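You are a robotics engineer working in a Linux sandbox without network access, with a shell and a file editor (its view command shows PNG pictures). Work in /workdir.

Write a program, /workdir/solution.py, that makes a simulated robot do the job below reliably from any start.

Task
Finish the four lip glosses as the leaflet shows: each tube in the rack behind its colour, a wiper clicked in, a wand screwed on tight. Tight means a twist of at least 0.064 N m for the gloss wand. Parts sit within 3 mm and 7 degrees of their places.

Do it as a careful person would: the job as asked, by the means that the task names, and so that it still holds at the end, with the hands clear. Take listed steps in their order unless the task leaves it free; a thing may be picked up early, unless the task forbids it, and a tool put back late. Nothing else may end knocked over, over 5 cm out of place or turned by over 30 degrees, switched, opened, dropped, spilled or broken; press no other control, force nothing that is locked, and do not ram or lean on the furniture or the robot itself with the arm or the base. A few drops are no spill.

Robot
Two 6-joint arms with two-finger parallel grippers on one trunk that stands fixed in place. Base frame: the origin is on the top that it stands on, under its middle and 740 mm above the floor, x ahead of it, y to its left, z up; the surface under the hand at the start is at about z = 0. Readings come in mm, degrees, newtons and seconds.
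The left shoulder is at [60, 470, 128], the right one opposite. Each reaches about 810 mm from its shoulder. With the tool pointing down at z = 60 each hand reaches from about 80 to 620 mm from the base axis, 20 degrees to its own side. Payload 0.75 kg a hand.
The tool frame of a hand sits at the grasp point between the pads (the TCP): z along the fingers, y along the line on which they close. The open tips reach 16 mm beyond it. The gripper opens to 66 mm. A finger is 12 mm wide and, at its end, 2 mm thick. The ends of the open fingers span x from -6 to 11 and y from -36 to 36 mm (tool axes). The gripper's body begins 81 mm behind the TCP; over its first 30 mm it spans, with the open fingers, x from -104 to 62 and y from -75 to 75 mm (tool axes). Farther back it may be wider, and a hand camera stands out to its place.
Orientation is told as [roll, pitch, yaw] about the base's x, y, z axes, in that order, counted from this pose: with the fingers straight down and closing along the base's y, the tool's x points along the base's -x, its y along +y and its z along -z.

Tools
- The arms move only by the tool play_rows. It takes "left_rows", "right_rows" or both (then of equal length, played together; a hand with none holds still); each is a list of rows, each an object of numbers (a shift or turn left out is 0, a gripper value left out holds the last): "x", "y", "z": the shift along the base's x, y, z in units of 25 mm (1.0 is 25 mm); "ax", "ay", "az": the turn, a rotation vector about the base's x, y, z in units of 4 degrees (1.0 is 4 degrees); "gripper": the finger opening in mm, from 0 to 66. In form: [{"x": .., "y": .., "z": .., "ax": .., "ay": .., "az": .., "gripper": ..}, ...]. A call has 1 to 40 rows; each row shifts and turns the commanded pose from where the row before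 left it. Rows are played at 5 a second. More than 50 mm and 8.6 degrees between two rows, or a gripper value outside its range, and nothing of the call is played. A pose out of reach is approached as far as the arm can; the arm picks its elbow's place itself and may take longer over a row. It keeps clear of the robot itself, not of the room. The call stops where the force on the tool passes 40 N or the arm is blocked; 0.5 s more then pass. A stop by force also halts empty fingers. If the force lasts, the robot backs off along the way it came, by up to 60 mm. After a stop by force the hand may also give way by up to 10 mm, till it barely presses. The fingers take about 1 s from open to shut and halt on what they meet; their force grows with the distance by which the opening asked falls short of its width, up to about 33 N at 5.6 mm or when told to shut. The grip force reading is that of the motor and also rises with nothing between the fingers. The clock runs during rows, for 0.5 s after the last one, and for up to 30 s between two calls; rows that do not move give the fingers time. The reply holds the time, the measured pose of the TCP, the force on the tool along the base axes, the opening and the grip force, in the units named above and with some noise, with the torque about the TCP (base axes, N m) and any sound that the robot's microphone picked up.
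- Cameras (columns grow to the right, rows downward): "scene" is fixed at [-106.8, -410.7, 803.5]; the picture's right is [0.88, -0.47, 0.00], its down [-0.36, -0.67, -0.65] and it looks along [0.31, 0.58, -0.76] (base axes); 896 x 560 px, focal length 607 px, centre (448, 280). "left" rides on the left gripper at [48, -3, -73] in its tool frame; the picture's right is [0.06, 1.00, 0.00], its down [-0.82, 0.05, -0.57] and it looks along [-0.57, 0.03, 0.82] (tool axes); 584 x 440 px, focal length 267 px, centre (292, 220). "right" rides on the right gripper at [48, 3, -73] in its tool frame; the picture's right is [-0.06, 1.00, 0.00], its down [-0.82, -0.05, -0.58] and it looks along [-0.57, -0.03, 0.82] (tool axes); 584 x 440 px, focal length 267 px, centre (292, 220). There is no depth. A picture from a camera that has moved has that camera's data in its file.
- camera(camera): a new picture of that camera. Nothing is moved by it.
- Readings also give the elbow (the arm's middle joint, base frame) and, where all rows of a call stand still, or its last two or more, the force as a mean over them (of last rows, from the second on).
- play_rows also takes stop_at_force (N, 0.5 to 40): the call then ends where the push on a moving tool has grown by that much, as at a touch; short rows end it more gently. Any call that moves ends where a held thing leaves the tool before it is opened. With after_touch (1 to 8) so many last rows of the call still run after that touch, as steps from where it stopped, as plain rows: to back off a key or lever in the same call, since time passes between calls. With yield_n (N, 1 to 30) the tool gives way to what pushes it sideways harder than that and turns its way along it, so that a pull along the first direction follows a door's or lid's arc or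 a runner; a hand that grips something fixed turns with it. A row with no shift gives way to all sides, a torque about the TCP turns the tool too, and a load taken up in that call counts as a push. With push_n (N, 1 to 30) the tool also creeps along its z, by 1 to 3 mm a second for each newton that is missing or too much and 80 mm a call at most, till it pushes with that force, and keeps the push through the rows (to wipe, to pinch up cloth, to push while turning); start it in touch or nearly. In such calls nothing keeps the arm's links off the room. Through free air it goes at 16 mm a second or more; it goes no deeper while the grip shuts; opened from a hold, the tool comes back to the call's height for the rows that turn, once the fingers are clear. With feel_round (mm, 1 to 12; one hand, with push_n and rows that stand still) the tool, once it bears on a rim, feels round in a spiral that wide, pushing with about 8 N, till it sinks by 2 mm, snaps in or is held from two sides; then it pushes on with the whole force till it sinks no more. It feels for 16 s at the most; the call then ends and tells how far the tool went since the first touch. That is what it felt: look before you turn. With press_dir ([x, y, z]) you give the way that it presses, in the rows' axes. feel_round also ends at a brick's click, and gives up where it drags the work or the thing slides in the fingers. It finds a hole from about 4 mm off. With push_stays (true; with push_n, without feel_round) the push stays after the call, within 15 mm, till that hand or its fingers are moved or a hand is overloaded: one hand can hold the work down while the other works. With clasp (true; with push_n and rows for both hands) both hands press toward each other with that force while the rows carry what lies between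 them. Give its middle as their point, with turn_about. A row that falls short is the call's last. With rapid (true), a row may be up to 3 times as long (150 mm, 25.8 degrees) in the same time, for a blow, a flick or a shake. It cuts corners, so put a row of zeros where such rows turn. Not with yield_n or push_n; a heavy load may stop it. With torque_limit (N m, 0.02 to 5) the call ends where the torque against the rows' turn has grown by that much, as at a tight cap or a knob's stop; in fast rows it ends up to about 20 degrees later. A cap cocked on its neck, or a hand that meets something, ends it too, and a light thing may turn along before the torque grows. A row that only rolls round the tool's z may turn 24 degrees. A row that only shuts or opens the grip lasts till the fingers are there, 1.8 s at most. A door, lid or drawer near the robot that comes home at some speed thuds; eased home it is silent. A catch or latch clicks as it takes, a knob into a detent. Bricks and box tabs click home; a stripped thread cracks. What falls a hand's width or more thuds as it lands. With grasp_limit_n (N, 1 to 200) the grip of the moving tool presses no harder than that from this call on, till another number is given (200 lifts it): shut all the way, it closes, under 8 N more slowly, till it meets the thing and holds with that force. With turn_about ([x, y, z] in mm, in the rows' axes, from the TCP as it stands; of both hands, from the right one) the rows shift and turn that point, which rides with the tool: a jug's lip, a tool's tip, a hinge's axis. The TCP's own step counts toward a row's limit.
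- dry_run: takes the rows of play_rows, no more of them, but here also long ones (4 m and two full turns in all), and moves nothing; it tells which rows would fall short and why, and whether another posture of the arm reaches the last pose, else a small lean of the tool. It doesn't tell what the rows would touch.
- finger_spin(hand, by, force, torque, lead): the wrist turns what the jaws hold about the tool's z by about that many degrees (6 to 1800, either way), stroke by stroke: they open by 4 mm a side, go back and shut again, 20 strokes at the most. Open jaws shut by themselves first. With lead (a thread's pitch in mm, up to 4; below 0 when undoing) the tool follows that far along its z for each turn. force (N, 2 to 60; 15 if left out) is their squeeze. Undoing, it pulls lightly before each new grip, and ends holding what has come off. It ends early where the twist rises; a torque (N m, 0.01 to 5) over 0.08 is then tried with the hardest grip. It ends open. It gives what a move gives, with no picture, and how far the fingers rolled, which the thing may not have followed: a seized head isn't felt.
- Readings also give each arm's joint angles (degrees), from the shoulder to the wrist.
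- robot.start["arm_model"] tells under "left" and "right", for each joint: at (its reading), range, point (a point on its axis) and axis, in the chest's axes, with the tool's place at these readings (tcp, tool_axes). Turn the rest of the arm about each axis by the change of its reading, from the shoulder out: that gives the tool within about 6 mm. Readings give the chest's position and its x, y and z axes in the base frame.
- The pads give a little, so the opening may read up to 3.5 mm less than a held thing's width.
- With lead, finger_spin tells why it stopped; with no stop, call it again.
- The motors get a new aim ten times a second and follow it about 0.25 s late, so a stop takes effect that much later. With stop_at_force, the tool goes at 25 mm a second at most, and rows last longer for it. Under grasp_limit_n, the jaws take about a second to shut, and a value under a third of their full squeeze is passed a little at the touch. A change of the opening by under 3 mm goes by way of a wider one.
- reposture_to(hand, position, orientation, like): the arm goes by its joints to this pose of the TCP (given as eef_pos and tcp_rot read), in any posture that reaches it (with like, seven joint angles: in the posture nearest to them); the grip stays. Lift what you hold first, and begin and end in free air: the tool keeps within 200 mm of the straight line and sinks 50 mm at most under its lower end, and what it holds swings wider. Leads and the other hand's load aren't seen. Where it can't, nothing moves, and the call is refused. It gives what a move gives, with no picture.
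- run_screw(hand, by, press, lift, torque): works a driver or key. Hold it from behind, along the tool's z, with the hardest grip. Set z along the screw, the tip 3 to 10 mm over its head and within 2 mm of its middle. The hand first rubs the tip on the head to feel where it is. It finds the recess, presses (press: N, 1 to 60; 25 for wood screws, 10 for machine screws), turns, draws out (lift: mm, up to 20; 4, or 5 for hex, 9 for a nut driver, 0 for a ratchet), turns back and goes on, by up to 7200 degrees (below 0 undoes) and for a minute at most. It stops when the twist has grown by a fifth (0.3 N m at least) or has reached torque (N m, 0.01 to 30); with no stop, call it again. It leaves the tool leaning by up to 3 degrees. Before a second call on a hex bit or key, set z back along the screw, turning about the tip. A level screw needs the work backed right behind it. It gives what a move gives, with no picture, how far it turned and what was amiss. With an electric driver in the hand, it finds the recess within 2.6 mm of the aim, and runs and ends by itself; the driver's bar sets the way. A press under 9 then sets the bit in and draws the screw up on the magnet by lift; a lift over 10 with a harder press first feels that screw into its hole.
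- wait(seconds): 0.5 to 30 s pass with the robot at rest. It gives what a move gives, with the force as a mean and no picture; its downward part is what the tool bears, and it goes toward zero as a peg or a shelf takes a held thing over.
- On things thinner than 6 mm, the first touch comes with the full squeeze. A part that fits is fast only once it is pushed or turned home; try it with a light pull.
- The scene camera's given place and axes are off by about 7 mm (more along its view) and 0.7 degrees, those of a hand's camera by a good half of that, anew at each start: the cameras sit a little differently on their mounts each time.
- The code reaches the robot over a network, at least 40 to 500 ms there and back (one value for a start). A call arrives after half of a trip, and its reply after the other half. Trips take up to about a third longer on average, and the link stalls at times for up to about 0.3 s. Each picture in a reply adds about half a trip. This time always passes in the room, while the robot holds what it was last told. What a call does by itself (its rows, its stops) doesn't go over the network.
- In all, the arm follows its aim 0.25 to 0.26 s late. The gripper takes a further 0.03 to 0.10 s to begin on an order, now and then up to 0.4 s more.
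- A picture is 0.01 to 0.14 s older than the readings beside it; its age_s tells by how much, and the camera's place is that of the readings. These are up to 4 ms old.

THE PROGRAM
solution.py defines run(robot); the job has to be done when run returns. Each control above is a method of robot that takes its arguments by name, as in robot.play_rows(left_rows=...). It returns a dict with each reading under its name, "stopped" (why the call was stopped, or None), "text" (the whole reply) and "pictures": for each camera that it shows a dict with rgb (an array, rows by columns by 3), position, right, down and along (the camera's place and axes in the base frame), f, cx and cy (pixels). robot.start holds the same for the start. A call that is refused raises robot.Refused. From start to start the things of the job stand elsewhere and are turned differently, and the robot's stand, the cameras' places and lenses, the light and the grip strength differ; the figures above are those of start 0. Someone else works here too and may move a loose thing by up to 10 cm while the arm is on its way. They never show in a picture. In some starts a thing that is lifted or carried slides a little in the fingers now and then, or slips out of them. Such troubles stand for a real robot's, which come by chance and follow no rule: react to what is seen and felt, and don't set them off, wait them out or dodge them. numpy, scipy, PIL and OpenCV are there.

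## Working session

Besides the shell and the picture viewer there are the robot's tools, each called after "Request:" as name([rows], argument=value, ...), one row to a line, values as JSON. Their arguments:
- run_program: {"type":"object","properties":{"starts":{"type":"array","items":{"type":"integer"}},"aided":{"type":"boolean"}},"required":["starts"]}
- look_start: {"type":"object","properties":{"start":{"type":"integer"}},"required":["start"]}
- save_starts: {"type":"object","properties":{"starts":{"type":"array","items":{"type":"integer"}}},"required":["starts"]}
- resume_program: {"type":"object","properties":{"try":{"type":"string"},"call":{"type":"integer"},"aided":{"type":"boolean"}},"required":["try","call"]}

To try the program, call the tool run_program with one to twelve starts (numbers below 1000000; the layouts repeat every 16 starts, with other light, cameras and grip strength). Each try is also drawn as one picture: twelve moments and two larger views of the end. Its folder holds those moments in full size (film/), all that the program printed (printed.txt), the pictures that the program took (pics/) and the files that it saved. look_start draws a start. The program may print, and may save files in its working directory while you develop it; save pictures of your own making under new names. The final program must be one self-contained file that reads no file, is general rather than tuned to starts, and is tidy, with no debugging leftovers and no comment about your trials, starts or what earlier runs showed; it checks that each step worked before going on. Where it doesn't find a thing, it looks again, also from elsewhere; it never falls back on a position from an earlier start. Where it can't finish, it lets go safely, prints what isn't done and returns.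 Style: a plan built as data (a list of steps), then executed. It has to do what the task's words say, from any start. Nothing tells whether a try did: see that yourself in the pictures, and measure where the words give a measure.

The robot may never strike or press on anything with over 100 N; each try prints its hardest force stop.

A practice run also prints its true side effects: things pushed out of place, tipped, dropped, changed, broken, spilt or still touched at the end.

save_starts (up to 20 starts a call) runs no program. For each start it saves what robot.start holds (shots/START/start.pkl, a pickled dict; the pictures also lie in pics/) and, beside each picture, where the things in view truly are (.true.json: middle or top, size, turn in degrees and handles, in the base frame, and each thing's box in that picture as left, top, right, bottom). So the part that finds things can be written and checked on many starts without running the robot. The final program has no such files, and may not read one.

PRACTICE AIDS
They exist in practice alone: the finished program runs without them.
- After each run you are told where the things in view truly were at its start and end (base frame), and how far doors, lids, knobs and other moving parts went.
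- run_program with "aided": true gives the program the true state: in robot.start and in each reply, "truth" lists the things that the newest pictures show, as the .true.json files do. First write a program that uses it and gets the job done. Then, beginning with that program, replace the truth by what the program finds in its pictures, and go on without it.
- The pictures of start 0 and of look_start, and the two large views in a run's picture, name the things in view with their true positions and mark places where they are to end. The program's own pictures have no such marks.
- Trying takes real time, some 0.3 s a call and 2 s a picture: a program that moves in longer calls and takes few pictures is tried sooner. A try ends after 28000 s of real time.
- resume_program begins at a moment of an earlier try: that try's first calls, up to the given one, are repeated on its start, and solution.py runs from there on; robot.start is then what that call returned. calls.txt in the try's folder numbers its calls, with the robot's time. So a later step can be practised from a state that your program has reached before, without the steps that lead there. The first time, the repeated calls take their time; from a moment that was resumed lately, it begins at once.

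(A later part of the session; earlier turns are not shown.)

```bash
cd /workdir; cat src/60_room.py src/70_bench.py
```

```text
# ---------------------------------------------------------------- room for the hands

CLEAR = 112.0      # between jobs, a hand and its load stay above this height
TABLE = block((-400, 1200), (-900, 900), (-100, 0))
TRUNK = [rod(28, (0, 600)), rod(55, (0, 50))]
TRUNK += [rod(radius, (0, top), 60, y) for radius, top in ((110, 25), (65, 110)) for y in (-470, 470)]
HAND_BODY = [((-45, 20), (-72, 72), (-78, -50)), ((-100, 58), (-71, 71), (-136, -85)),
             ((30, 68), (-20, 20), (-96, -66))]


def hand_balls(width, load=None):
    """Balls (x, y, z, radius) in the tool's axes that cover the hand and its load."""
    balls = [load.balls()] if load else []
    for back, side in itertools.product((0, 4, 8, 13, 19, 26, 34, 43, 54, 66), (1, -1)):
        corners = finger(width, side, back)[4:]
        points = np.vstack([corners, (corners[0::2] + corners[1::2]) / 2])
        balls.append(np.c_[points, np.full(6, 0.3 + 0.04 * back)])
    for spans in HAND_BODY:
        points = box(*(np.linspace(low, high, int((high - low) / 26) + 2) for low, high in spans))
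        points = points[np.any((points == np.min(spans, 1)) | (points == np.max(spans, 1)), 1)]
        balls.append(np.c_[points, np.full(len(points), 8)])
    return np.vstack(balls)


def clearance(arm, q, balls, solids):
    """How far the hand and the forearm stay from the solids, for each of a stack of postures."""
    place, axes = arm.tool_at(q, arm.errors)
    points = place[..., None, :] + balls[:, :3] @ np.swapaxes(axes, -1, -2)
    elbow, _, wrist, flange = np.moveaxis(arm.chain.forward(q)[2][..., 2:, :], -2, 0)
    limb = np.stack([(wrist + flange) / 2] + [wrist + part * (elbow - wrist) for part in (0, 0.2, 0.4)], -2)
    gaps = np.minimum((solids.distance(points) - balls[:, 3]).min(-1), solids.distance(limb).min(-1) - 45)
    return np.nan_to_num(gaps, nan=-np.inf)


def strain(arm, q):
    """How awkward each posture is: twisted, stretched or near a joint's end. Infinite if it is out of range."""
    margins = np.nan_to_num(np.minimum(q - arm.chain.limits[:, 0], arm.chain.limits[:, 1] - q)).clip(0)
    cost = np.abs(q[..., 3]) / 70 + np.abs(q[..., 5]) / 300 + 3 * np.exp(-margins / 7).sum(-1)
    return np.where(arm.chain.allows(q), cost + 8 * np.exp((STRETCHED - q[..., 2]) / 16), np.inf)


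def raised(pose, balls, height=CLEAR):
    """The tool's pose straight above this one at which all of the balls clear the height."""
    return pose.shifted(UP * max(0, height - (pose.outer(balls[:, :3])[:, 2] - balls[:, 3]).min()))


def rise(arm, least=0.0, step=30.0):
    """Take a hand straight up until it and its load are clear, as far as the arm reaches."""
    goal = raised(arm.pose().shifted(UP * least), hand_balls(arm.width, arm.load))
    path = arm.line(arm.q, goal, step)
    path = path[path[:, 2] > STRETCHED - 2]
    if len(path) and goal.place[2] > arm.pose().place[2] + 8:
        arm.follow(path)


def way_across(arm, end, balls, solids):
    """A path to a posture that keeps the balls off the solids: the plain one, or else one that bends aside."""
    middle = arm.pose((arm.q + end) / 2)
    inward = unit((arm.shoulder - middle.place) * [1, 1, 0])
    vias = [arm.joints_for(middle.shifted(UP * up + inward * back))
            for up, back in ((30, 0), (60, 30), (30, 80), (110, 80), (60, 160), (110, -40))]
    bent = [np.vstack([arm.sweep(arm.q, via), arm.sweep(via, end)]) for via in vias if arm.chain.allows(via)]
    rated = []
    for path in [arm.sweep(arm.q, end), *bent]:
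        gaps = clearance(arm, path, balls, solids)
        rated.append((path, gaps.min() - min(14, gaps[0] - 2, gaps[-1] - 2)))
        if rated[-1][1] >= 0:
            break
    path, spare = max(rated, key=by_score)
    if spare < -8:
        raise Trouble(f"the {arm.name} hand has no free way to {arm.pose(end).place.round()}")
    return path


def glide(arm, goal, point, step):
    """Work a point of the tool toward its goal in straight steps, each of which makes up for the last."""
    for left in range(int(norm(arm.miss(goal, point)[:3]) / step), -1, -1):
        way = goal.place - arm.pose().place
        arm.go(goal.shifted(-UP * way[2] * left / (left + 1)), step / 2)
    arm.settle(goal, point)


def in_sight(arm, tools, points, width, solids):
    """What share of the points the camera has in plain sight, from each of a stack of tool poses."""
    mount = arm.mount()
    local = (points - tools.place[:, None]) @ tools.axes
    seen, rays = mount.inner(local), local - mount.place
    shown = np.all(np.abs(seen[..., :2]) < seen[..., 2:] * [1.0, 0.75], -1)
    at_tips = mount.place + rays * (16 - mount.place[2]) / np.maximum(rays[..., 2:], 1)
    shown &= (at_tips[..., 0] > 11) | (np.abs(at_tips[..., 1]) < width / 2 - 2)
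    if arm.load:
        shown &= ~Solids(arm.load.blocks()).hide(mount.place, local)
    eyes = tools.place + tools.axes @ mount.place
    return (shown & ~solids.hide(eyes[:, None], points + 0 * eyes[:, None])).mean(-1)


def poses_around(arm, point, height):
    """Tool poses on a level from which the camera looks at a point, from all sides."""
    poses = []
    for facing, lean in itertools.product(range(0, 360, 30), (-20, -5, 10, 25)):
        axes = hand_axes(facing, lean)
        eye, ray = axes @ arm.mount().place, axes @ turn([0, -12, 0]) @ UP
        poses.append(Pose(point + ray * (height + eye[2] - point[2]) / ray[2] - eye, axes))
    return poses


def poses_beside(pose, step):
    """Tool poses that are shifted by some steps from this one, on the level."""
    across, steps = about_z(heading(pose.axes[:, 1])), np.arange(-3, 4) * step
    return [pose.shifted(across @ shift) for shift in box(steps, steps, (0,))]


def way_out(part, solids):
    """The shifts by which a part is drawn clear of what lies over it, before it is lifted."""
    balls, ways = part.balls(), []
    for draw in (0, 15, 30, 45, 60) if abs(part.pose.axis[2]) < 0.85 else (0,):
        shifts = [0 * UP, 4 * UP, 4 * UP + draw * unit(part.pose.axis * [1, 1, 0])] if draw else [0 * UP]
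        path = np.vstack([np.linspace(a, b, 25) for a, b in zip(shifts, shifts[1:] + [shifts[-1] + 75 * UP])])
        gaps = (solids.distance(balls[:, :3] + path[:, None]) - balls[:, 3]).min(-1)
        ways.append((shifts, min(gaps.min() - min(gaps[0], 0), 0) + 0.2 * min(gaps[-18:].min(), 6) - draw / 100))
    return max(ways, key=by_score)[0]


def hold_of(kind, lean, depth):
    """A part's pose in the tool's axes when the fingers take it at this lean to its axis, so far below its top."""
    axes = hand_axes(0, lean)
    return Pose(-depth * UP - axes @ kind.pad, axes).inverse()


def best_spin(arm, part, hold, shifts, opening, solids):
    """Of the ways to turn a grasp round a part's axis, the cost and the spin of the best.

    The open hand must be free where it holds the part, along the shifts, and from there straight up.
    """
    tools = {spin: part.pose.spun(spin) @ hold.inverse() for spin in part.kind.spins}
    tools = {spin: tool for spin, tool in tools.items() if tool.axis[2] < -0.2}
    if not tools:
        return np.inf, None
    balls, carried = hand_balls(opening), hand_balls(opening, Thing(part.kind, hold))
    shifts = shifts + [shifts[-1] + UP * height for height in (8, 20, 40)]
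    ways = [[*map(tool.shifted, shifts), raised(tool.shifted(shifts[-1]), carried)] for tool in tools.values()]
    q = arm.joints_for(stack(sum(ways, []))).reshape(len(ways), -1, 6)
    costs = strain(arm, q)
    costs = (costs[:, 0] + costs.max(1)) / 2 + np.where(np.ptp(q, axis=1).max(1) < 70, 0, np.inf)
    for i in np.flatnonzero(np.isfinite(costs)):
        gap = clearance(arm, q[i], balls, solids).min()
        costs[i] += 16 / (gap + 2) if gap > 0 else 8 + 8 * gap ** 2 - 4 * gap if gap > -2.5 else np.inf
    return costs.min(), list(tools)[costs.argmin()] if np.isfinite(costs.min()) else None
# ---------------------------------------------------------------- the bench

PARK = (240, 440, 280)
SURVEY = [(260, 370, -90), (340, 320, -90), (360, 170, 45), (300, 170, 90), (250, 60, 0), (280, 120, -90),
          (260, 270, 0), (180, 270, -90)]      # the left hand's x, y and facing; the right one mirrors them


class Bench:
    """What stands where, as the hands' cameras have seen it, and how the hands get about."""

    def __init__(self, robot):
        self.arms = [Arm(robot, "left"), Arm(robot, "right")]
        self.calibration = Calibration(self.arms)
        self.parked = set()
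        self.known = False      # whether what follows can be trusted
        self.order = None       # the colours of the rack's dots
        self.fixtures = {}      # by kind: rack, trays, leaflet
        self.loose = []         # parts that are still to be used
        self.mounted = {}       # by kind and colour: parts in the rack
        self.bare = None        # free spots of the mat
        self.presses = collections.Counter()      # by colour: how often its wiper was pressed home
        self.turned = collections.Counter()       # by colour: how far its wand has been screwed

    def parts(self):
        return [*self.loose, *self.mounted.values()]

    def blocks(self, *without):
        things = [*self.fixtures.values(), *self.parts()]
        return [each for thing in things if thing not in without for each in thing.blocks()]

    def solids(self, *without):
        return Solids([TABLE, *TRUNK, *self.blocks(*without)])

    def slots(self, kind):
        tray, slots = SLOTS[kind]
        return [self.fixtures[tray].pose @ Pose(slot) for slot in slots]

    def seat(self, kind, colour):
        """A part as it will stand in the rack: a tube in its pocket, a wiper or a wand on that tube."""
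        pocket = POCKETS[self.order.index(colour)]
        return Thing(kind, self.fixtures[RACK].pose @ Pose(at_height(pocket, kind.top)), colour)

    def column(self, colour):
        return [part for part in self.mounted.values() if part.colour == colour]

    def dots(self):
        return self.fixtures[RACK].pose.outer(DOTS)

    def rack_moved(self, before):
        return norm(self.dots() - before.outer(DOTS)).max() > 12

    def set_rack(self, pose):
        rack = self.fixtures.setdefault(RACK, Thing(RACK, pose))
        for part in self.mounted.values():
            part.pose = pose @ rack.pose.inverse() @ part.pose
        rack.pose = pose

    # ------------------------------------------------------------ getting about

    def travel(self, arm, goal, width=None):
        """Take a hand to the goal, with the other one parked."""
        for other in self.arms:
            if other is not arm:
                self.park(other)
        self.parked.discard(arm)
        self.move(arm, goal, None if arm.load else width)

    def park(self, arm):
        if arm not in self.parked:
            self.move(arm, Pose(np.multiply(PARK, [1, arm.side, 1]), hand_axes(0)), OPEN)
            self.parked.add(arm)

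    def move(self, arm, goal, width):
        """Go straight to a goal that is near and free to reach; else up, across and down."""
        balls, solids = hand_balls(max(arm.width, width or 0), arm.load), self.solids()
        path = arm.line(arm.q, goal, 20)
        short = len(path) < 12 and arm.chain.allows(path).all() and np.abs(path - arm.q).max() < 70
        if not short or clearance(arm, path, balls, solids).min() < 8:
            rise(arm)
            heights = np.linspace(raised(goal, balls).place[2] - goal.place[2], 0, 9)
            above = arm.joints_for(stack([goal.shifted(UP * height) for height in heights]))
            above = above[above[:, 2] > STRETCHED - 2]
            if not len(above):
                raise Trouble(f"the {arm.name} arm does not reach {goal.place.round()}")
            path = way_across(arm, above[0], balls, solids)
            if heights[0] > 1:
                path = np.vstack([path, above[0], above[0], arm.line(above[0], goal, 20)])
        arm.follow(path, width)

    def vantage(self, arm, poses, points, width, bias, without=(), earlier=()):
        """Of these tool poses, the free one that shows the points best and is least like the earlier views."""
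        tools = stack(poses)
        q = arm.joints_for(tools)
        costs = strain(arm, q) / 2 + bias + 8 * (1 - in_sight(arm, tools, points, width, self.solids(*without)))
        rays = unit(tools.place + tools.axes @ arm.mount().place - points.mean(0))
        for view in earlier:
            apart = norm(rays - unit(view.camera.place - points.mean(0)))
            costs += np.nan_to_num(4 * np.exp(-apart / 0.35) + 2 * np.exp(-np.abs(q[:, 5] - view.q[5]) / 50))
        balls, solids = hand_balls(width, arm.load), self.solids()
        order = np.argsort(costs)[:np.isfinite(costs).sum()]
        return next((poses[i] for i in order if clearance(arm, q[i], balls, solids) > 8), None)

    def look_round(self, arm, points, count, height=CLEAR + 22):
        """Pictures of some points from different sides."""
        views, poses = [], poses_around(arm, points.mean(0), height)
        if LEAFLET not in self.fixtures:
            poses = [pose for pose in poses if pose.place[0] < 400]
        for _ in range(count if poses else 0):
            detour = np.nan_to_num(np.abs(arm.joints_for(stack(poses)) - arm.q).max(1)) / 200
            best = self.vantage(arm, poses, points, OPEN, detour, earlier=views)
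            if best:
                self.travel(arm, best, OPEN)
                views.append(arm.look())
        return views

    def look_from_near(self, arm, pose, points, step, without=()):
        """A picture of some points, from the tool's pose or from as little beside it as shows them."""
        poses, width = poses_beside(pose, step), arm.width if arm.load else OPEN
        best = self.vantage(arm, poses, points, width, norm(stack(poses).place - pose.place) / 60, without)
        if not best:
            raise Trouble(f"the {arm.name} camera has no free view of {points.mean(0).round()}")
        self.travel(arm, best, width)
        return arm.look()

    # ------------------------------------------------------------ finding everything

    def survey(self, shift):
        """Look over the whole bench with both hands, and find all that the job still needs."""
        self.calibration.touched()
        views = []
        for arm in self.arms:
            for x, y, facing in SURVEY:
                pose = Pose([x + shift, arm.side * (y + shift), 270], hand_axes(arm.side * facing, -25))
                self.travel(arm, pose, OPEN)
                views.append(arm.look())
            if not len(self.calibration.rows[arm]):
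                self.calibration.see_fingers(views[-len(SURVEY):])
        self.survey_rack(views)
        self.survey_trays(views)
        self.fixtures[LEAFLET] = Thing(LEAFLET, find_leaflet(views))
        self.bare = find_bare_spots(views)
        doubted = [part for part in self.parts() if part.stray]
        self.loose, self.mounted = [], {key: part for key, part in self.mounted.items() if not part.stray}
        for kind in SLOTS:
            self.survey_slots(views, kind, doubted)
        for kind in (TUBE, WAND, WIPER):
            self.survey_strays(views, kind, doubted)
        self.name_colours(views)
        self.known = True

    def survey_rack(self, views):
        """Find the rack and calibrate by its dots. The first time, add pictures from close by for that."""
        for view in views:
            view.aim()
        if not self.order:
            orders = [found[1] for found in map(find_rack, views) if found]
            if not orders:
                raise Trouble("no picture shows the rack with its four colours")
            self.order = max(orders, key=orders.count)
        if not sum(map(self.sight_rack, views)):
            raise Trouble("no picture shows the rack")
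        for arm in self.arms[::-1] if LEAFLET not in self.fixtures else []:
            for view in self.look_round(arm, self.dots(), 4, height=190):
                self.sight_rack(view)
                views.append(view)

    def sight_rack(self, view):
        view.aim()
        found = find_rack(view, self.order)
        if found:
            self.set_rack(self.calibration.see(view, RACK, found[0], *found[2:]))
        return bool(found)

    def survey_trays(self, views):
        """Find the trays, tell which is which and how each is turned, and calibrate by their rims."""
        def likeness(tray, pose):
            if tray in self.fixtures:
                return -norm(self.fixtures[tray].pose.change_to(pose))
            return sum(match_slot(views, kind, pose @ Pose(slot), None)[1] ** 2
                       for kind, (holder, slots) in SLOTS.items() if holder is tray for slot in slots)

        def best_turn(tray, pose):
            turns = [pose.spun(angle) for angle in range(0, 360, 90)]
            return max(((Thing(tray, each), likeness(tray, each)) for each in turns), key=by_score)

        for view in views:
            view.aim()
        pairs = [(best_turn(TUBE_TRAY, first), best_turn(WAND_TRAY, second))
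                 for first, second in itertools.permutations(find_trays(views))]
        trays = [tray for tray, _ in max(pairs, key=lambda pair: sum(map(by_score, pair)))]
        for tray in trays:
            self.calibration.see_outline(views, tray, Solids(self.fixtures[RACK].blocks() + trays[1].blocks()[1:]))
        self.set_rack(self.calibration.pose_of(RACK))
        for tray in trays:
            self.fixtures[tray.kind] = Thing(tray.kind, self.calibration.pose_of(tray.kind))
        for view in views:
            view.aim()

    def lacks(self, part, others=()):
        """Whether the job still needs such a part, and none is known at its place."""
        known = self.parts()
        if sum(each.kind is part.kind for each in known) == len(COLOURS):
            return False
        return all(norm(part.heart() - each.heart()) > 0.8 * part.kind.width for each in [*known, *others])

    def survey_slots(self, views, kind, doubted):
        found = [match_slot(views, kind, slot, self.solids()) for slot in self.slots(kind)]
        for part, score in sorted(found, key=by_score, reverse=True):
            if score > kind.sure - 0.1 and self.lacks(part, doubted):
                self.loose.append(part)

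    def survey_strays(self, views, kind, doubted):
        """Find the parts that are not plainly in their slots: where they were last, off the rack, then on it."""
        for part in doubted:
            if part.kind is kind and self.lacks(part):
                views += self.examine(kind, part.heart())
        tried, trays = [], [self.fixtures[TUBE_TRAY], self.fixtures[WAND_TRAY]]
        for bearers in (trays, trays + [self.fixtures[RACK]]):
            if sum(part.kind is kind for part in self.parts()) < len(COLOURS):
                points = blobs(views, kind, self.blocks(*bearers) + trays[1].blocks()[1:])
                found = [match_stray(views, kind, point, self.solids()) for point in points]
                for part, score in sorted(found, key=by_score, reverse=True):
                    if score > 0.6 * kind.sure and self.lacks(part, tried):
                        tried.append(part)
                        views += self.examine(kind, part.heart())

    def examine(self, kind, point):
        """Look from close by for a part that seems to be at this point, and enter it if so. Gives the pictures."""
        arm, solids = min(self.arms, key=lambda each: norm(point - each.shoulder)), self.solids()
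        views = self.look_round(arm, point + ring(kind.width / 2, 0)[::8], 3)
        berths = self.slots(kind) + [self.seat(kind, colour).pose for colour in COLOURS]
        found = [match_slot(views, kind, berth, solids)
                 for berth in berths if norm(Thing(kind, berth).heart() - point) < 20]
        part, score = max([match_stray(views, kind, point, solids)] + [(each, 1.1 * s) for each, s in found],
                          key=by_score)
        rival = match_stray(views, WAND, part.heart(), solids)[1] if kind is TUBE else 0
        if score > max(kind.sure, rival) and self.lacks(part):
            part.stray = True
            self.loose.append(part)
        return views

    def name_colours(self, views):
        tubes = [part for part in self.loose if part.kind is TUBE]
        hues = [tube_hue(best_views(views, tube.heart()), tube) for tube in tubes]
        wanted = [colour for colour in COLOURS if (TUBE, colour) not in self.mounted]
        best = min(itertools.permutations(wanted, len(tubes)),
                   key=lambda colours: sum(wrap(hue - TUBE_HUES[colour]) ** 2 for hue, colour in zip(hues, colours)))
        for tube, colour in zip(tubes, best):
            tube.colour = colour
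```

```bash
cd /workdir; cat src/80_carry.py src/85_finish.py src/90_plan.py
```

```text
# ---------------------------------------------------------------- carrying a part to its seat

Grasp = collections.namedtuple("Grasp", "cost arm part hold spin shifts opening")
EASY = 18.0        # the cost up to which a carry is made without looking for a better way
DETOUR = 12.0      # the cost of setting a part down and taking it anew
RETRIES = [(0, 0), (0, 0), (1, 0), (-1, 0), (0, 1), (0, -1), (2, 0), (-2, 0)]      # in a part's capture


def spin_at(arm, part, hold, solids):
    """The cost and the spin with which a held part is best lowered into this pose."""
    return best_spin(arm, part, hold, [0 * UP, part.kind.entry[-1] * UP], part.kind.width + 10, solids)


def seat_holds(bench, seat):
    """The holds in which a part can be brought to the seat, each with its cost and its arm."""
    solids = bench.solids(*bench.column(seat.colour))
    holds = {lean: hold_of(seat.kind, lean, seat.kind.depths[0]) for lean in (0, 10, 20, 30, 40, 50, 55)}
    return [(lean / 10 + spin_at(arm, seat, hold, solids)[0], arm, hold)
            for lean, hold in holds.items() for arm in bench.arms]


def any_holds(bench, kind):
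    """The holds in which a part can at least be lifted, each with its cost and its arm."""
    leans = [0] + [side * lean for lean in (25, 50, 65, 80, 90, 105, 120, 135) for side in (1, -1)]
    return [(2 * i, arm, hold_of(kind, lean, depth))
            for i, depth in enumerate(kind.depths) for lean in leans for arm in bench.arms]


def best_grasp(bench, parts, holds):
    """The easiest way to take one of the parts in one of the holds."""
    best = Grasp(np.inf, *[None] * 6)
    for part in parts:
        solids = bench.solids(part)
        shifts = way_out(part, solids)
        for (onward, arm, hold), (extra, play) in itertools.product(sorted(holds, key=by_cost), ((0, 11), (2.5, 6))):
            if onward + extra < best.cost:
                cost, spin = best_spin(arm, part, hold, shifts, part.kind.width + play, solids)
                grasp = Grasp(onward + extra + cost, arm, part, hold, spin, shifts, part.kind.width + play)
                best = min(best, grasp, key=by_cost)
    return best


def refit(bench, view, part, slack):
    """Bring a part's place up to date from one picture. Its height and its tilt are known better than that."""
    level = np.abs(part.pose.axes[2]) < 0.7
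    spread = [*np.where(level, slack, 0.6), *np.where(level | (not part.stray), 0, 3)]
    found, score = match([view], part.kind, near_guesses(part.pose, slack), spread, bench.solids(part))
    if part.kind is WIPER:
        score *= tint_agrees([view], found)      # a bare neck has much the same outline
    if score < part.kind.sure - 0.1 or norm(found.pose.place - part.pose.place) > 3 * slack:
        part.stray = True
        raise Trouble(f"the {part.kind.name} is not where it was seen")
    part.pose = found.pose


def take(bench, grasp):
    """Find the part again, close the fingers on it and lift it clear."""
    _, arm, part, hold, spin, shifts, opening = grasp
    kind, balls = part.kind, hand_balls(opening)

    def tool(shift):
        return (part.pose.spun(spin) @ hold.inverse()).shifted(shift)

    above = raised(tool(shifts[-1]), hand_balls(OPEN))
    refit(bench, bench.look_from_near(arm, above, part.landmarks(), 15, [part]), part, 4)
    lowest = raised(tool(shifts[-1]), balls, part.balls()[:, 2:].sum(1).max() + 10)
    nears = [lowest.shifted(UP * height) for height in (0, 8, 16, 28, 44)]
    near = nears[np.minimum(clearance(arm, arm.joints_for(stack(nears)), balls, bench.solids()), 7).argmax()]
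    bench.travel(arm, near, opening)
    refit(bench, arm.look(), part, 2)
    arm.settle(tool(shifts[-1] + UP * (near.place - tool(shifts[-1]).place)[2]), kind.pad, 1.5, 3, 2.5)
    for shift in shifts[::-1]:
        glide(arm, tool(shift), kind.pad, 16)
    width = arm.grip(0, kind.squeeze)
    if not 0.65 * kind.width < width < kind.width + 2.5:
        arm.grip(opening)
        part.stray = True
        raise Trouble(f"the fingers shut to {width:.1f} mm, not on the {kind.name}")
    origin, arm.load = arm.pose(), Thing(kind, hold, part.colour)
    bench.loose.remove(part)
    for shift in shifts[1:]:
        arm.go(origin.shifted(shift), 8)
    rise(arm, step=12)


def check_load(view):
    """Measure how the part lies in the fingers: it may have slid or swung."""
    load, kind = view.arm.load, view.arm.load.kind
    spread = [2, 0.7, 2, 1, 4, 1.5 * (kind is TUBE)]
    found, score = match([view], kind, [view.tool @ load.pose], spread, None)
    if score < kind.sure + 0.25:
        swings = [Pose(kind.pad, turn([0, angle, 0])) @ Pose(kind.pad).inverse() for angle in (-12, 0, 12)]
        slides = [Pose(UP * kind.length * slide) for slide in (0.06, -0.06, -0.13, -0.2)]
        guesses = [view.tool @ swing @ load.pose @ slide for swing in swings for slide in slides]
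        other, better = match([view], kind, guesses, spread, None)
        if better > score + 0.1:
            found, score = other, better
    if score < 0.2 or view.width < 0.6 * kind.width:
        raise Trouble(f"the {kind.name} is not in the fingers")
    load.pose = view.tool.inverse() @ found.pose


def see_rack(bench, view):
    """The rack's pose as one picture has it, or None. The bench follows suit."""
    rack, load, found = bench.fixtures[RACK], view.arm.load, find_rack(view, bench.order)
    screens = Solids(bench.blocks(rack) + (placed(load.blocks(), view.tool) if load else []))
    guesses = [rack.pose] + ([found[0]] if found and norm(found[0].place - rack.pose.place) > 6 else [])
    for guess in guesses:
        pose, score = fit([view], RACK.shape, guess, [3, 3, 1.5, 0.3, 0.3, 1.5], (8, 5, 3, 2), screens)
        dots = pose.outer(DOTS)
        shown = view.shows(view.pixels(dots)) & ~screens.hide(view.camera.place, dots)
        right = np.array([dot_colour(view, dot) for dot in dots]) == bench.order
        if score > 0.55 and (right & shown).sum() > shown.sum() / 2:
            bench.set_rack(Pose(at_height(pose.place, 0), about_z(heading(pose.axes[:, 0]))))
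            return pose
    return None


def seat_for_load(bench, arm, colour):
    """The pose that the held part is to have in the rack."""
    seat = bench.seat(arm.load.kind, colour)
    spin = spin_at(arm, seat, arm.load.pose, bench.solids(*bench.column(colour)))[1]
    if spin is None:
        raise Trouble(f"the {colour} pocket is out of this grasp's reach")
    return seat.pose.spun(spin)


def find_seat(bench, arm, colour):
    """With the part held high, look for the rack, which may have been moved: ahead first, then to all sides."""
    misses = 0
    for _ in range(8):
        before, tool = bench.fixtures[RACK].pose, seat_for_load(bench, arm, colour) @ arm.load.pose.inverse()
        above = raised(tool, hand_balls(arm.width, arm.load), CLEAR + 30 * bool(misses))
        points = np.vstack(bench.dots() + DOT[::8, None]) + 70 * (misses > 1) * about_z(90 * misses)[0]
        view = bench.look_from_near(arm, above, points, 45)
        check_load(view)
        misses = 0 if see_rack(bench, view) else misses + 1
        if not misses and not bench.rack_moved(before):
            return
    raise Trouble("the rack is not where it was seen")


def see_seat(bench, arm, colour):
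    """Look at the part and at the opening that takes it in one picture. Gives the part's pose there, or None."""
    seat, below, before = seat_for_load(bench, arm, colour), bench.column(colour)[-1:], bench.fixtures[RACK].pose
    nearest = bench.dots()[norm(bench.dots() - seat.place).argsort()[:3]]
    points = below[0].pose.outer(ring(11, 0)[::4]) if below else np.vstack(nearest + DOT[::8, None])
    hover = seat.shifted(UP * (arm.load.kind.entry[-1] + (23 if below else 43))) @ arm.load.pose.inverse()
    view = bench.look_from_near(arm, hover, points, 22, below)
    check_load(view)
    rack = see_rack(bench, view)
    if bench.rack_moved(before) or not (rack or below):
        return None
    if rack:
        seat = rack @ before.inverse() @ seat
    for part in below:
        guesses = near_guesses(part.pose.shifted(UP * (rack.place[2] if rack else 0)), 2.5)
        screens = Solids(bench.blocks(part) + placed(arm.load.blocks(), view.tool))
        found, score = match([view], part.kind, guesses, [2, 2, 0.5, 1, 1, 0], screens, (5, 3, 2))
        if score < part.kind.sure - 0.15:
            return None
        seat = Pose(at_height(found.pose.place, seat.place[2]), seat.axes)
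    return seat


def aim_at_seat(bench, arm, colour):
    for _ in range(3):
        seat = see_seat(bench, arm, colour)
        if seat:
            return seat
        find_seat(bench, arm, colour)
    raise Trouble(f"the {colour} seat does not show from close by")


def let_in(bench, arm, seat):
    """Lower the load into its seat, step by step, until something holds it up. Tells whether it went in."""
    kind, snaps = arm.load.kind, arm.snaps
    mouth = seat.shifted(UP * (kind.entry[-1] - 1)) @ arm.load.pose.inverse()
    bench.travel(arm, mouth.shifted(UP * 13))
    glide(arm, mouth.shifted(UP * 3), arm.load.tip(), 5)
    for start, depth in zip((0, *kind.entry), kind.entry):
        goals = [mouth.shifted(-UP * each) for each in np.linspace(start, depth, 4)[1:]]
        arm.follow(arm.joints_for(stack(goals)), touching=True)
        reached = mouth.place[2] - arm.pose().place[2]
        if reached < depth - min(4, kind.entry[-1] / 3) or arm.snaps > snaps:
            break
    below_fingers = kind.length + arm.load.pose.inner(finger(arm.width, 1, 0))[:, 2].min()
    return reached > min(below_fingers, kind.entry[-1]) / 2 or arm.snaps > snaps


def put(bench, arm, aim):
    """Let the load into the pose that `aim` finds for it. Where it jams, look again and try a little aside."""
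    for attempt, offset in enumerate(RETRIES):
        if attempt:
            arm.go(arm.pose().shifted(UP * 25), 8)
        if let_in(bench, arm, aim() @ Pose(np.r_[offset, 0] * arm.load.kind.capture)):
            return
    raise Trouble(f"the {arm.load.kind.name} does not go into its place")


def release(arm):
    """Open the fingers and leave upward. Gives the part as it was let go."""
    part, arm.load = Thing(arm.load.kind, arm.pose() @ arm.load.pose, arm.load.colour), None
    arm.grip(part.kind.width + 10)
    rise(arm, 30, 14)
    return part


def rests(bench, kind, near):
    """Poses in which a part can be left near a point: on bare spots of the mat, or a wand in its stand."""
    spots = bench.bare[Solids(TRUNK + bench.blocks()).distance(bench.bare) > 55]
    spots = spots[norm(spots - near).argsort()[:16:2]]
    poses = [Pose(at_height(spot + axes[:, 2] * kind.length / 2, kind.lying[1]), axes)
             for spot in spots for axes in lying_axes(kind)]
    if kind is not WAND:
        return poses + [Pose(at_height(spot, kind.length)) for spot in spots]
    return poses + [slot for slot in bench.slots(kind)
                    if all(norm(part.pose.place - slot.place) > 30 for part in bench.loose)]


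def set_down(bench, arm, holds):
    """Bring the load to rest where it is easiest to take it again in one of the holds."""
    kind, solids, best = arm.load.kind, bench.solids(), (np.inf, None)
    for pose in rests(bench, kind, (arm.pose().place + bench.fixtures[RACK].pose.place) / 2):
        cost, spin = spin_at(arm, Thing(kind, pose), arm.load.pose, solids)
        if cost < best[0]:
            again = best_grasp(bench, [Thing(kind, pose)], holds).cost
            best = min(best, (cost + min(again, 50), pose.spun(spin)), key=by_cost)
    if best[1] is None:
        raise Trouble(f"there is no place to set the {kind.name} down")

    def aim():
        bench.travel(arm, raised(best[1] @ arm.load.pose.inverse(), hand_balls(arm.width, arm.load)))
        check_load(arm.look())
        return best[1]

    put(bench, arm, aim)


def let_go(bench, arm, holds):
    """Set the load down if it is still in the fingers. Either way, note where to look for it."""
    kind = arm.load.kind
    try:
        if arm.grip(0, kind.squeeze) > 0.6 * kind.width:
            set_down(bench, arm, holds)
    finally:
        lost = arm.width < 0.6 * kind.width
        part = release(arm)
        part.pose, part.stray = part.pose.shifted(UP * lost * (10 - part.heart()[2])), True
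        bench.loose.append(part)


def choose_grasp(bench, seat, holds):
    """The best way to take a part for the seat. Strays go first, while the rack has room.

    A part that lies too awkwardly is first moved to a better place.
    """
    def at_hand():
        return [part for part in bench.loose if part.kind is seat.kind and part.colour in (None, seat.colour)]

    if not at_hand():
        raise Trouble(f"no {seat.kind.name} for the {seat.colour} gloss is in the pictures")
    grasp = best_grasp(bench, [part for part in at_hand() if part.stray], holds)
    if grasp.cost > EASY:
        grasp = best_grasp(bench, at_hand(), holds)
    if grasp.cost > EASY:
        aside = best_grasp(bench, at_hand(), any_holds(bench, seat.kind))
        if aside.cost + DETOUR + min(holds, key=by_cost)[0] < grasp.cost:
            with_part(bench, aside, holds, None)
            bench.examine(seat.kind, bench.loose.pop().heart())
            grasp = best_grasp(bench, at_hand(), holds)
    if grasp.part is None:
        raise Trouble(f"no hand can bring a {seat.kind.name} to the {seat.colour} pocket")
    return grasp


def with_part(bench, grasp, holds, colour):
    """Take a part and seat it in this colour's column. Without a colour, or after trouble, set it down."""
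    arm = grasp.arm
    try:
        take(bench, grasp)
        if colour:
            find_seat(bench, arm, colour)
            put(bench, arm, lambda: aim_at_seat(bench, arm, colour))
            bench.mounted[grasp.part.kind, colour] = bench.seat(grasp.part.kind, colour)
            release(arm)
    finally:
        if arm.load:
            let_go(bench, arm, holds)


def mount(bench, kind, colour):
    """Bring a part of this kind to its seat in the column of this colour, and see that it stands there."""
    seat = bench.seat(kind, colour)
    for part in bench.loose:
        if part.kind is kind and norm(part.pose.place - seat.pose.place) < 6.5 and part.pose.axis[2] > 0.95:
            bench.loose.remove(part)
            bench.mounted[kind, colour] = seat
            return
    holds = seat_holds(bench, seat)
    grasp = choose_grasp(bench, seat, holds)
    arm, snaps = grasp.arm, grasp.arm.snaps
    with_part(bench, grasp, holds, colour)
    part = bench.mounted[kind, colour]
    part.fast = kind is WIPER and arm.snaps > snaps
    view = bench.look_from_near(arm, arm.pose(), part.pose.outer(ring(9, 0)[::4]), 22, bench.column(colour))
    refit(bench, view, part, 2.5)
    part.pose = bench.seat(kind, colour).pose
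# ---------------------------------------------------------------- clicking and screwing

PITCH, THREAD = 2.75, 720.0      # the wand's thread: mm a turn, and degrees in all
CAP_OPENING = 32.0


def look_over(bench, arm, part, above):
    """From about this tool pose, make sure that the rack stands where it did, and find the part on it."""
    before, points = bench.fixtures[RACK].pose, np.vstack([part.pose.outer(ring(9, 0)[::2]), bench.dots()])
    view = bench.look_from_near(arm, above, points, 15, bench.column(part.colour))
    seen = see_rack(bench, view) or any([see_rack(bench, each) for each in bench.look_round(arm, bench.dots(), 2)])
    if not seen or bench.rack_moved(before):
        raise Trouble("the rack is not where it was seen")
    refit(bench, view, part, 2.5)


def click(bench, kind, colour):
    """Press the wiper into the tube's neck with the fingertips, until it snaps."""
    wiper, solids = bench.mounted[kind, colour], bench.solids(*bench.column(colour))
    hold = Pose([3.5, 0, 16], FINGERS_DOWN)
    plans = [(*best_spin(arm, wiper, hold, [0 * UP], 6, solids), arm) for arm in bench.arms]
    _, spin, arm = min(plans, key=lambda plan: plan[0] + 2 * (plan[2] in bench.parked))
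    if spin is None:
        raise Trouble(f"no hand reaches the {colour} wiper from above")
    look_over(bench, arm, wiper, raised(wiper.pose.spun(spin) @ hold.inverse(), hand_balls(OPEN)))
    goal, snaps = wiper.pose.spun(spin) @ hold.inverse(), arm.snaps
    bench.travel(arm, goal.shifted(UP * 14), 6)
    glide(arm, goal.shifted(UP * 4), hold.place, 6)
    for depth in range(4, 35, 6):
        goals = [goal.shifted(-UP * each) for each in (depth - 3, depth, depth)]
        if arm.play(arm.joints_for(stack(goals)), touching=True) or arm.snaps > snaps:
            break
    rise(arm, 30, 10)
    bench.presses[colour] += 1
    wiper.fast = arm.snaps > snaps or bench.presses[colour] > 2      # found in its seat after each full press
    if not wiper.fast:
        wiper.stray = True
        raise Trouble(f"the {colour} wiper did not snap in")


def over_cap(arm, top, roll):
    """The posture with the pads round a cap whose top is there, and the wrist rolled clockwise by so much."""
    return np.r_[arm.joints_for(Pose(top - UP * 6, FINGERS_DOWN))[:5], arm.chain.sense * roll]


def free_rolls(bench, arm, wand):
    """The longest run of wrist rolls over the cap that keeps the hand clear: its cost, the arm, and its ends."""
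    rolls = np.arange(-140, 141, 10)
    q = np.array([over_cap(arm, wand.pose.place - UP * 5, roll) for roll in rolls])
    free = clearance(arm, q, hand_balls(CAP_OPENING), bench.solids(*bench.column(wand.colour))) > 6
    runs = np.split(rolls, np.flatnonzero(np.diff(free)) + 1)[int(not free[0])::2]
    first, last = max(runs, key=len, default=rolls[:1])[[0, -1]]
    return strain(arm, q).min() + (600 / (last - first) if last - first >= 40 else np.inf), arm, first, last


def tighten(bench, kind, colour):
    """Screw the wand down stroke by stroke, and draw it tight against the end of its thread."""
    wand, turned = bench.mounted[kind, colour], bench.turned
    cost, arm, first, last = min((free_rolls(bench, arm, wand) for arm in bench.arms), key=by_cost)
    if np.isinf(cost):
        raise Trouble(f"no hand has room to turn the {colour} wand")
    look_over(bench, arm, wand, raised(arm.pose(over_cap(arm, wand.pose.place, first)), hand_balls(OPEN), CLEAR + 10))
    top, budget = at_height(wand.pose.place, kind.top), turned[colour] + 1.5 * THREAD

    def roll():
        return arm.chain.sense * arm.q[5]

    def posture(at, further=0.0):
        return over_cap(arm, top - UP * PITCH * np.clip(turned[colour] + further, 0, THREAD) / 360, at)

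    def twist(by, step, limit):
        """Turn the cap, and tell whether the twist grew by the limit."""
        start = roll()
        path = np.linspace(arm.q, posture(start + by, by), int(abs(by) / step) + 2)[1:]
        stopped = arm.play(path, torque_limit=limit)
        turned[colour] += roll() - start
        return bool(stopped)

    def stroke():
        """Turn on as far as the wrist has room. Tells whether the cap stood firm against twice the twist asked."""
        while last - roll() > 12:
            if twist(min(100, last - roll()), 8 if turned[colour] < THREAD - 140 else 5, 0.06) and last - roll() > 12:
                before = turned[colour]
                if twist(min(24, last - roll()), 1.5, 0.13) and turned[colour] - before < 10:
                    return True
        return False

    bench.travel(arm, arm.pose(posture(first)).shifted(UP * 34), CAP_OPENING)
    arm.settle(arm.pose(posture(first)).shifted(UP * 32), (0, 0, 11), 1.5, 3, 2.5)
    glide(arm, arm.pose(posture(first)), (0, 0, 11), 16)
    try:
        while turned[colour] < budget:
            if abs(arm.grip(0) - kind.width) > 3:
                raise Trouble(f"the fingers do not hold the {colour} cap")
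            if stroke():
                wand.fast = turned[colour] > THREAD - 60
                if turned[colour] < THREAD / 2:
                    twist(first - roll(), 5, 0.3)      # a cap that went on askew is undone
                break
            arm.grip(CAP_OPENING)
            arm.follow(arm.sweep(arm.q, posture(first)))
            arm.settle(arm.pose(posture(first)), (0, 0, 11), 1, 1.5, 3, 3)
    finally:
        arm.grip(CAP_OPENING)
        rise(arm, 30, 14)
    if not wand.fast:
        raise Trouble(f"the {colour} wand is not tight after {turned[colour]:.0f} degrees")
# ---------------------------------------------------------------- the plan

Step = collections.namedtuple("Step", "text action kind colour")
SHIFTS = (0, 0, 20, -20, 10, -10)      # for each try of a step: how far from their usual places the cameras survey


def build_plan():
    """The leaflet's steps: all tubes, then all wipers, then all wands."""
    plan = [Step("stand the tube in the rack", mount, TUBE, colour) for colour in COLOURS]
    for colour in COLOURS:
        plan.append(Step("set a wiper in the neck", mount, WIPER, colour))
        plan.append(Step("click the wiper in", click, WIPER, colour))
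    plan += [Step("set a wand in the tube", mount, WAND, colour) for colour in COLOURS]
    plan += [Step("screw the wand tight", tighten, WAND, colour) for colour in COLOURS]
    return plan


def is_done(bench, step):
    part = bench.mounted.get((step.kind, step.colour))
    return bool(part) and not part.stray and (step.action is mount or part.fast)


def next_step(bench, plan, tries):
    """The first step that is not done, leaving out each gloss whose next step has had all its tries."""
    waiting = [step for step in plan if not is_done(bench, step)]
    stuck = {step.colour for step in waiting if tries[step] == len(SHIFTS)}
    return next((step for step in waiting if step.colour not in stuck), None)


def run(robot):
    bench, plan, tries = Bench(robot), build_plan(), collections.Counter()
    troubles = (Trouble, robot.Refused, ValueError)
    while step := next_step(bench, plan, tries):
        tries[step] += 1
        try:
            if not bench.known:
                bench.survey(SHIFTS[tries[step] - 1])
            step.action(bench, step.kind, step.colour)
        except troubles as trouble:
            print(f"{step.colour}, {step.text}: {trouble}")
            bench.known = False
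    for arm in bench.arms:
        try:
            bench.park(arm)
        except troubles as trouble:
            print(f"parking the {arm.name} arm: {trouble}")
    undone = [step for step in plan if not is_done(bench, step)]
    for step in undone:
        print(f"Not done: {step.colour}, {step.text}")
    if not undone:
        print("All four glosses are finished.")
```

```bash
cd /workdir/dev; cat t23.py; echo ------; cat t22.py; echo -----; cat tr.py; echo ----; cat sv.py; echo ----; cat tw.py; echo ---; cat t42.py
```

```text
from rp import *
import json,time
def truth(k):
    T={}
    for f in glob.glob(f'../shots/{k}/pics/*.true.json'):
        d=json.load(open(f)); d=d if isinstance(d,list) else d.get('things',d)
        for t in d: T[t['name'],tuple(t['centre'])]=t
    return list(T.values())
class R0:
    def __init__(s,k): s.start=pickle.load(open(f'/workdir/shots/{k}/start.pkl','rb'))
AZ={(0,'wand'):174,(1,'wand'):-176,(4,'wand'):32,(7,'wand'):177,(11,'wand'):-169,(1,'wiper'):174,(7,'wiper'):93}
def bench_of(k,sign=1):
    B=Bench(R0(k)); B.order=list(COLOURS)
    for t in truth(k):
        n=t['name']; c=np.array(t['centre'],float)
        for K in (RACK,TUBE_TRAY,WAND_TRAY):
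            if K.name in n: B.fixtures[K]=Thing(K,tpose(t))
        if 'leaflet' in n: B.fixtures[LEAFLET]=Thing(LEAFLET,tpose(t)@Pose([0,-96.5,0],about_z(90)))
        if 'tray' in n: continue
        for K in (TUBE,WIPER,WAND):
            if K.name in n:
                tilt=t['tilt'] if t['tilt']>30 else 0; az=AZ.get((k,K.name),t['yaw']+90*sign) if tilt else t['yaw']
                ax=about_z(az)@turn([0,tilt,0]); p=Thing(K,Pose(c+ax[:,2]*K.length/2,ax),n.split()[0] if K is TUBE else None)
                p.stray=abs(p.pose.place[2]-SLOTS[K][1][0,2])>2; B.loose.append(p)
    return B
if __name__=='__main__':
  for k in map(int,sys.argv[1:]):
    for sign in ((1,-1) if k in(3,5,6,10,13) else (1,)):
        B=bench_of(k,sign); t0=time.time(); print(k,sign,end=' ')
        for kind in (TUBE,WIPER,WAND):
            for col in COLOURS:
                parts=[p for p in B.loose if p.kind is kind and p.colour in(None,col)]
                if not parts: print('none',end=' '); B.mounted[kind,col]=B.seat(kind,col); continue
                try:
                    c=plan_carry(B,parts,B.seat(kind,col)); B.loose.remove(c.part); lean=angle_between(c.hold.axis,-UP)
                    print('%s%.0f:%.0f%s%s%s'%(c.arm.name[0].upper(),lean,c.cost+14*c.part.stray,'*'*int(c.part.stray),'d'*(len(c.shifts)>1),'n'*(c.opening<kind.width+8)),end=' ')
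                except Trouble as e: print('FAIL',end=' ')
                B.mounted[kind,col]=B.seat(kind,col)
            print('|',end=' ')
        for col in COLOURS:
            w=B.mounted[WAND,col]
            try: a,b=free_rolls(B,B.nearest_arm(w.pose.place),w); print(b-a,end=' ')
            except Trouble as e: print('FAIL',end=' ')
        print('%.0fs'%(time.time()-t0))
------
from t21 import *
for r in sys.argv[1:]:
    A,V,W,C,fixed=setup(r); L=Thing(LEAFLET,find_leaflet(W))
    screens=Solids([b for t in fixed for b in t.blocks()]+[TABLE]); found=[]
    err=lambda th:min(((th.pose.outer([0,0,-th.kind.length/2])-t['centre'],t['tilt'],t['name']) for t in things(V,th.kind.name) if 'tray' not in t['name']),key=lambda x:norm(x[0]))
    print(r,'bare',len(find_bare_spots(W)))
    for kind in (TUBE,WIPER,WAND):
        tray=[t for t in fixed if t.kind is SLOTS[kind][0]][0]; out=[]
        for s in SLOTS[kind][1]:
            th,sc=match_slot(W,kind,tray.pose@Pose(s),screens); e=err(th); ok=norm(e[0])<11 and e[1]<5
            out.append('%.2f%s'%(sc,'' if ok else ' EMPTY'))
            if ok: found.append(th)
        print('  ',kind.name,' | '.join(out),end='')
    print()
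    for kind in (TUBE,WAND,WIPER):
        if sum(t.kind is kind for t in found)==4: continue
        taken=[b for t in found+[fixed[0],L] for b in t.blocks()]+fixed[2].blocks()[1:]
        scr=Solids([b for t in fixed+found for b in t.blocks()]+[TABLE]); false=[]
        for b in blobs(W,kind,taken):
            th,sc=match_stray(W,kind,b,scr); e=err(th)
            if norm(e[0])>30: false.append(round(sc,2)); continue
            print('     ',kind.name,b.round(),'%.2f'%sc,'tilt %.0f'%angle_between(th.pose.axis,UP),(e[0].round(1),e[1]),end=' ')
            cv=[v for v in V if v.tag not in('survey','rack') and norm(v.camera.place-b)<260 and v.shows(v.pixels(b)[None],20)[0]]
            if len(cv)>1:
                th,sc=match_stray(cv,kind,th.heart(),scr); print('close',len(cv),'%.2f'%sc,'tilt %.0f az %.0f'%(angle_between(th.pose.axis,UP),heading(th.pose.axis)),err(th)[0].round(1),end='')
            print()
        print('      false',kind.name,[float(x) for x in false])
-----
import sys,re
r,a,b=sys.argv[1],int(sys.argv[2]),int(sys.argv[3]); skip=sys.argv[4].split(',') if len(sys.argv)>4 else []
L=open(f'/workdir/runs/{r}/trace.txt').read().split('\n'); n=0; out=[]
for i,l in enumerate(L):
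    m=re.match(r' *(\d+) +(\d+) (.*)',l)
    if m: n=int(m[1]); t=m[3]
    else: t=l.strip()
    if not a<=n<=b or not t.strip(): continue
    if any(s in t for s in skip): continue
    if 'match ->' in t and i+1<len(L) and t.split('<')[0].strip() in L[i+1]: continue
    t=re.sub(r'\[ +','[',t); t=re.sub(r'(?<=\S) +',' ',t); t=t.replace(' ]',']').replace('ax[0. 0. 1.] ','').replace(' -> ',' ').replace(' tilt0','').replace('-0. ','0 ').replace('0. ','0 ').replace('  ',' ')
    print(n,t)
----
"""python sv.py out cols scale run:view[:zoom] ...   draws views with the matched shapes"""
from rp import *
KINDS={k.name:k for k in (TUBE,WIPER,WAND,RACK,TUBE_TRAY,WAND_TRAY,LEAFLET)}
_c={}
def get(r):
    if r not in _c:
        D=load(r); F=Fake(D); A={h:Arm(F,h) for h in('left','right')}; V={}
        E={n[0]-1:n[4] for n in D['notes'] if n[1]=='view'}
        for i,(name,k,d) in enumerate(D['log']):
            if name=='camera':
                F.next=decode(d); a=A[k['camera']]; a.errors=E.get(i,a.errors); v=a.look(); v.arm=copy.copy(a); v.truth=d.get('truth',[]); v.i=i; V[i]=v
                v.matches=[(KINDS[n[3]],Pose(n[4],n[5]),n[6]) for n in D['notes'] if n[1]=='match' and n[2]==i]
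            elif 'left_eef_pos' in d:
                for a in A.values(): a.read(d)
        _c[r]=V,D
    return _c[r]
def bench_at(r,i):
    V,D=get(r); n=[n for n in D['notes'] if n[1]=='bench' and n[0]<=i+1][-1]
    T=[]
    for name,col,stray,p,ax in n[2]:
        t=Thing(KINDS[name],Pose(p,ax),col); t.stray=stray; T.append(t)
    return T
def draw(v,extra=(),k=1):
    im=cv2.resize(u8(v),None,fx=k,fy=k,interpolation=cv2.INTER_CUBIC)
    for kind,pose,sc in list(v.matches)+list(extra):
        for u in outl(v,kind.shape,pose): 
            if np.abs(u).max()<3000: cv2.circle(im,tuple((u*k+(k-1)/2).round().astype(int).tolist()),0,(0,255,255),-1)
    return im
if __name__=='__main__':
    cols,k=int(sys.argv[1]),float(sys.argv[2]); ims=[]
    for a in sys.argv[3:]:
        p=a.split(':'); V,D=get(p[0])
        for i in p[1].split(','):
            v=V[int(i)]
            if len(p)>2:
                kind,pose,sc=v.matches[int(p[2])]; im=zoom(v,pose.outer([0,0,-kind.length/3]),int(k),55,[(outl(v,kk.shape,pp),(0,255,255)) for kk,pp,_ in v.matches[-2:]])
            else: im=draw(v,k=k)
            im=np.ascontiguousarray(im); cv2.putText(im,p[0][4:]+':'+i,(4,14),0,.45,(255,255,0),1); ims.append(im)
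    while len(ims)%cols: ims.append(0*ims[0])
    cv2.imwrite('/tmp/s.png',np.vstack([np.hstack(ims[i:i+cols]) for i in range(0,len(ims),cols)])[...,::-1])
----
from rp import *
r,a,b=sys.argv[1],int(sys.argv[2]),int(sys.argv[3]); D=load(r); F=Fake(D); A={h:Arm(F,h) for h in('left','right')}
for i,(name,k,d) in enumerate(D['log']):
    if not a<=i<=b or name=='camera': continue
    h='left' if 'left_rows' in k else 'right'; A[h].read(d); rows=k.get(h+'_rows',[])
    print(i,h[0],len(rows),'lim',k.get('torque_limit'),'q6 %.1f'%A[h].q[5],A[h].reading.place,'f',np.array(d[h+'_contact_force']),'tw %.3f'%(np.array(d[h+'_ft_torque'])@A[h].reading.axis),'w',A[h].width,d.get('heard') or '',(d['stopped'] or '')[:90])
---
from rp import *
r=sys.argv[1]; D=load(r)
W={}
for i,(n,k,d) in enumerate(D['log']):
    for t in d.get('truth') or []:
        if t['name']=='gloss wand' and t['tilt']<6 and 50<t['centre'][2]<62:
            key=next((p for p in W if norm(np.array(p)-t['centre'][:2])<8),tuple(t['centre'][:2])); L=W.setdefault(key,[])
            e=(t['centre'][2],t['yaw'])
            if not L or L[-1][1:]!=e: L.append((i,)+e)
for p,L in W.items(): print(p,L)
```

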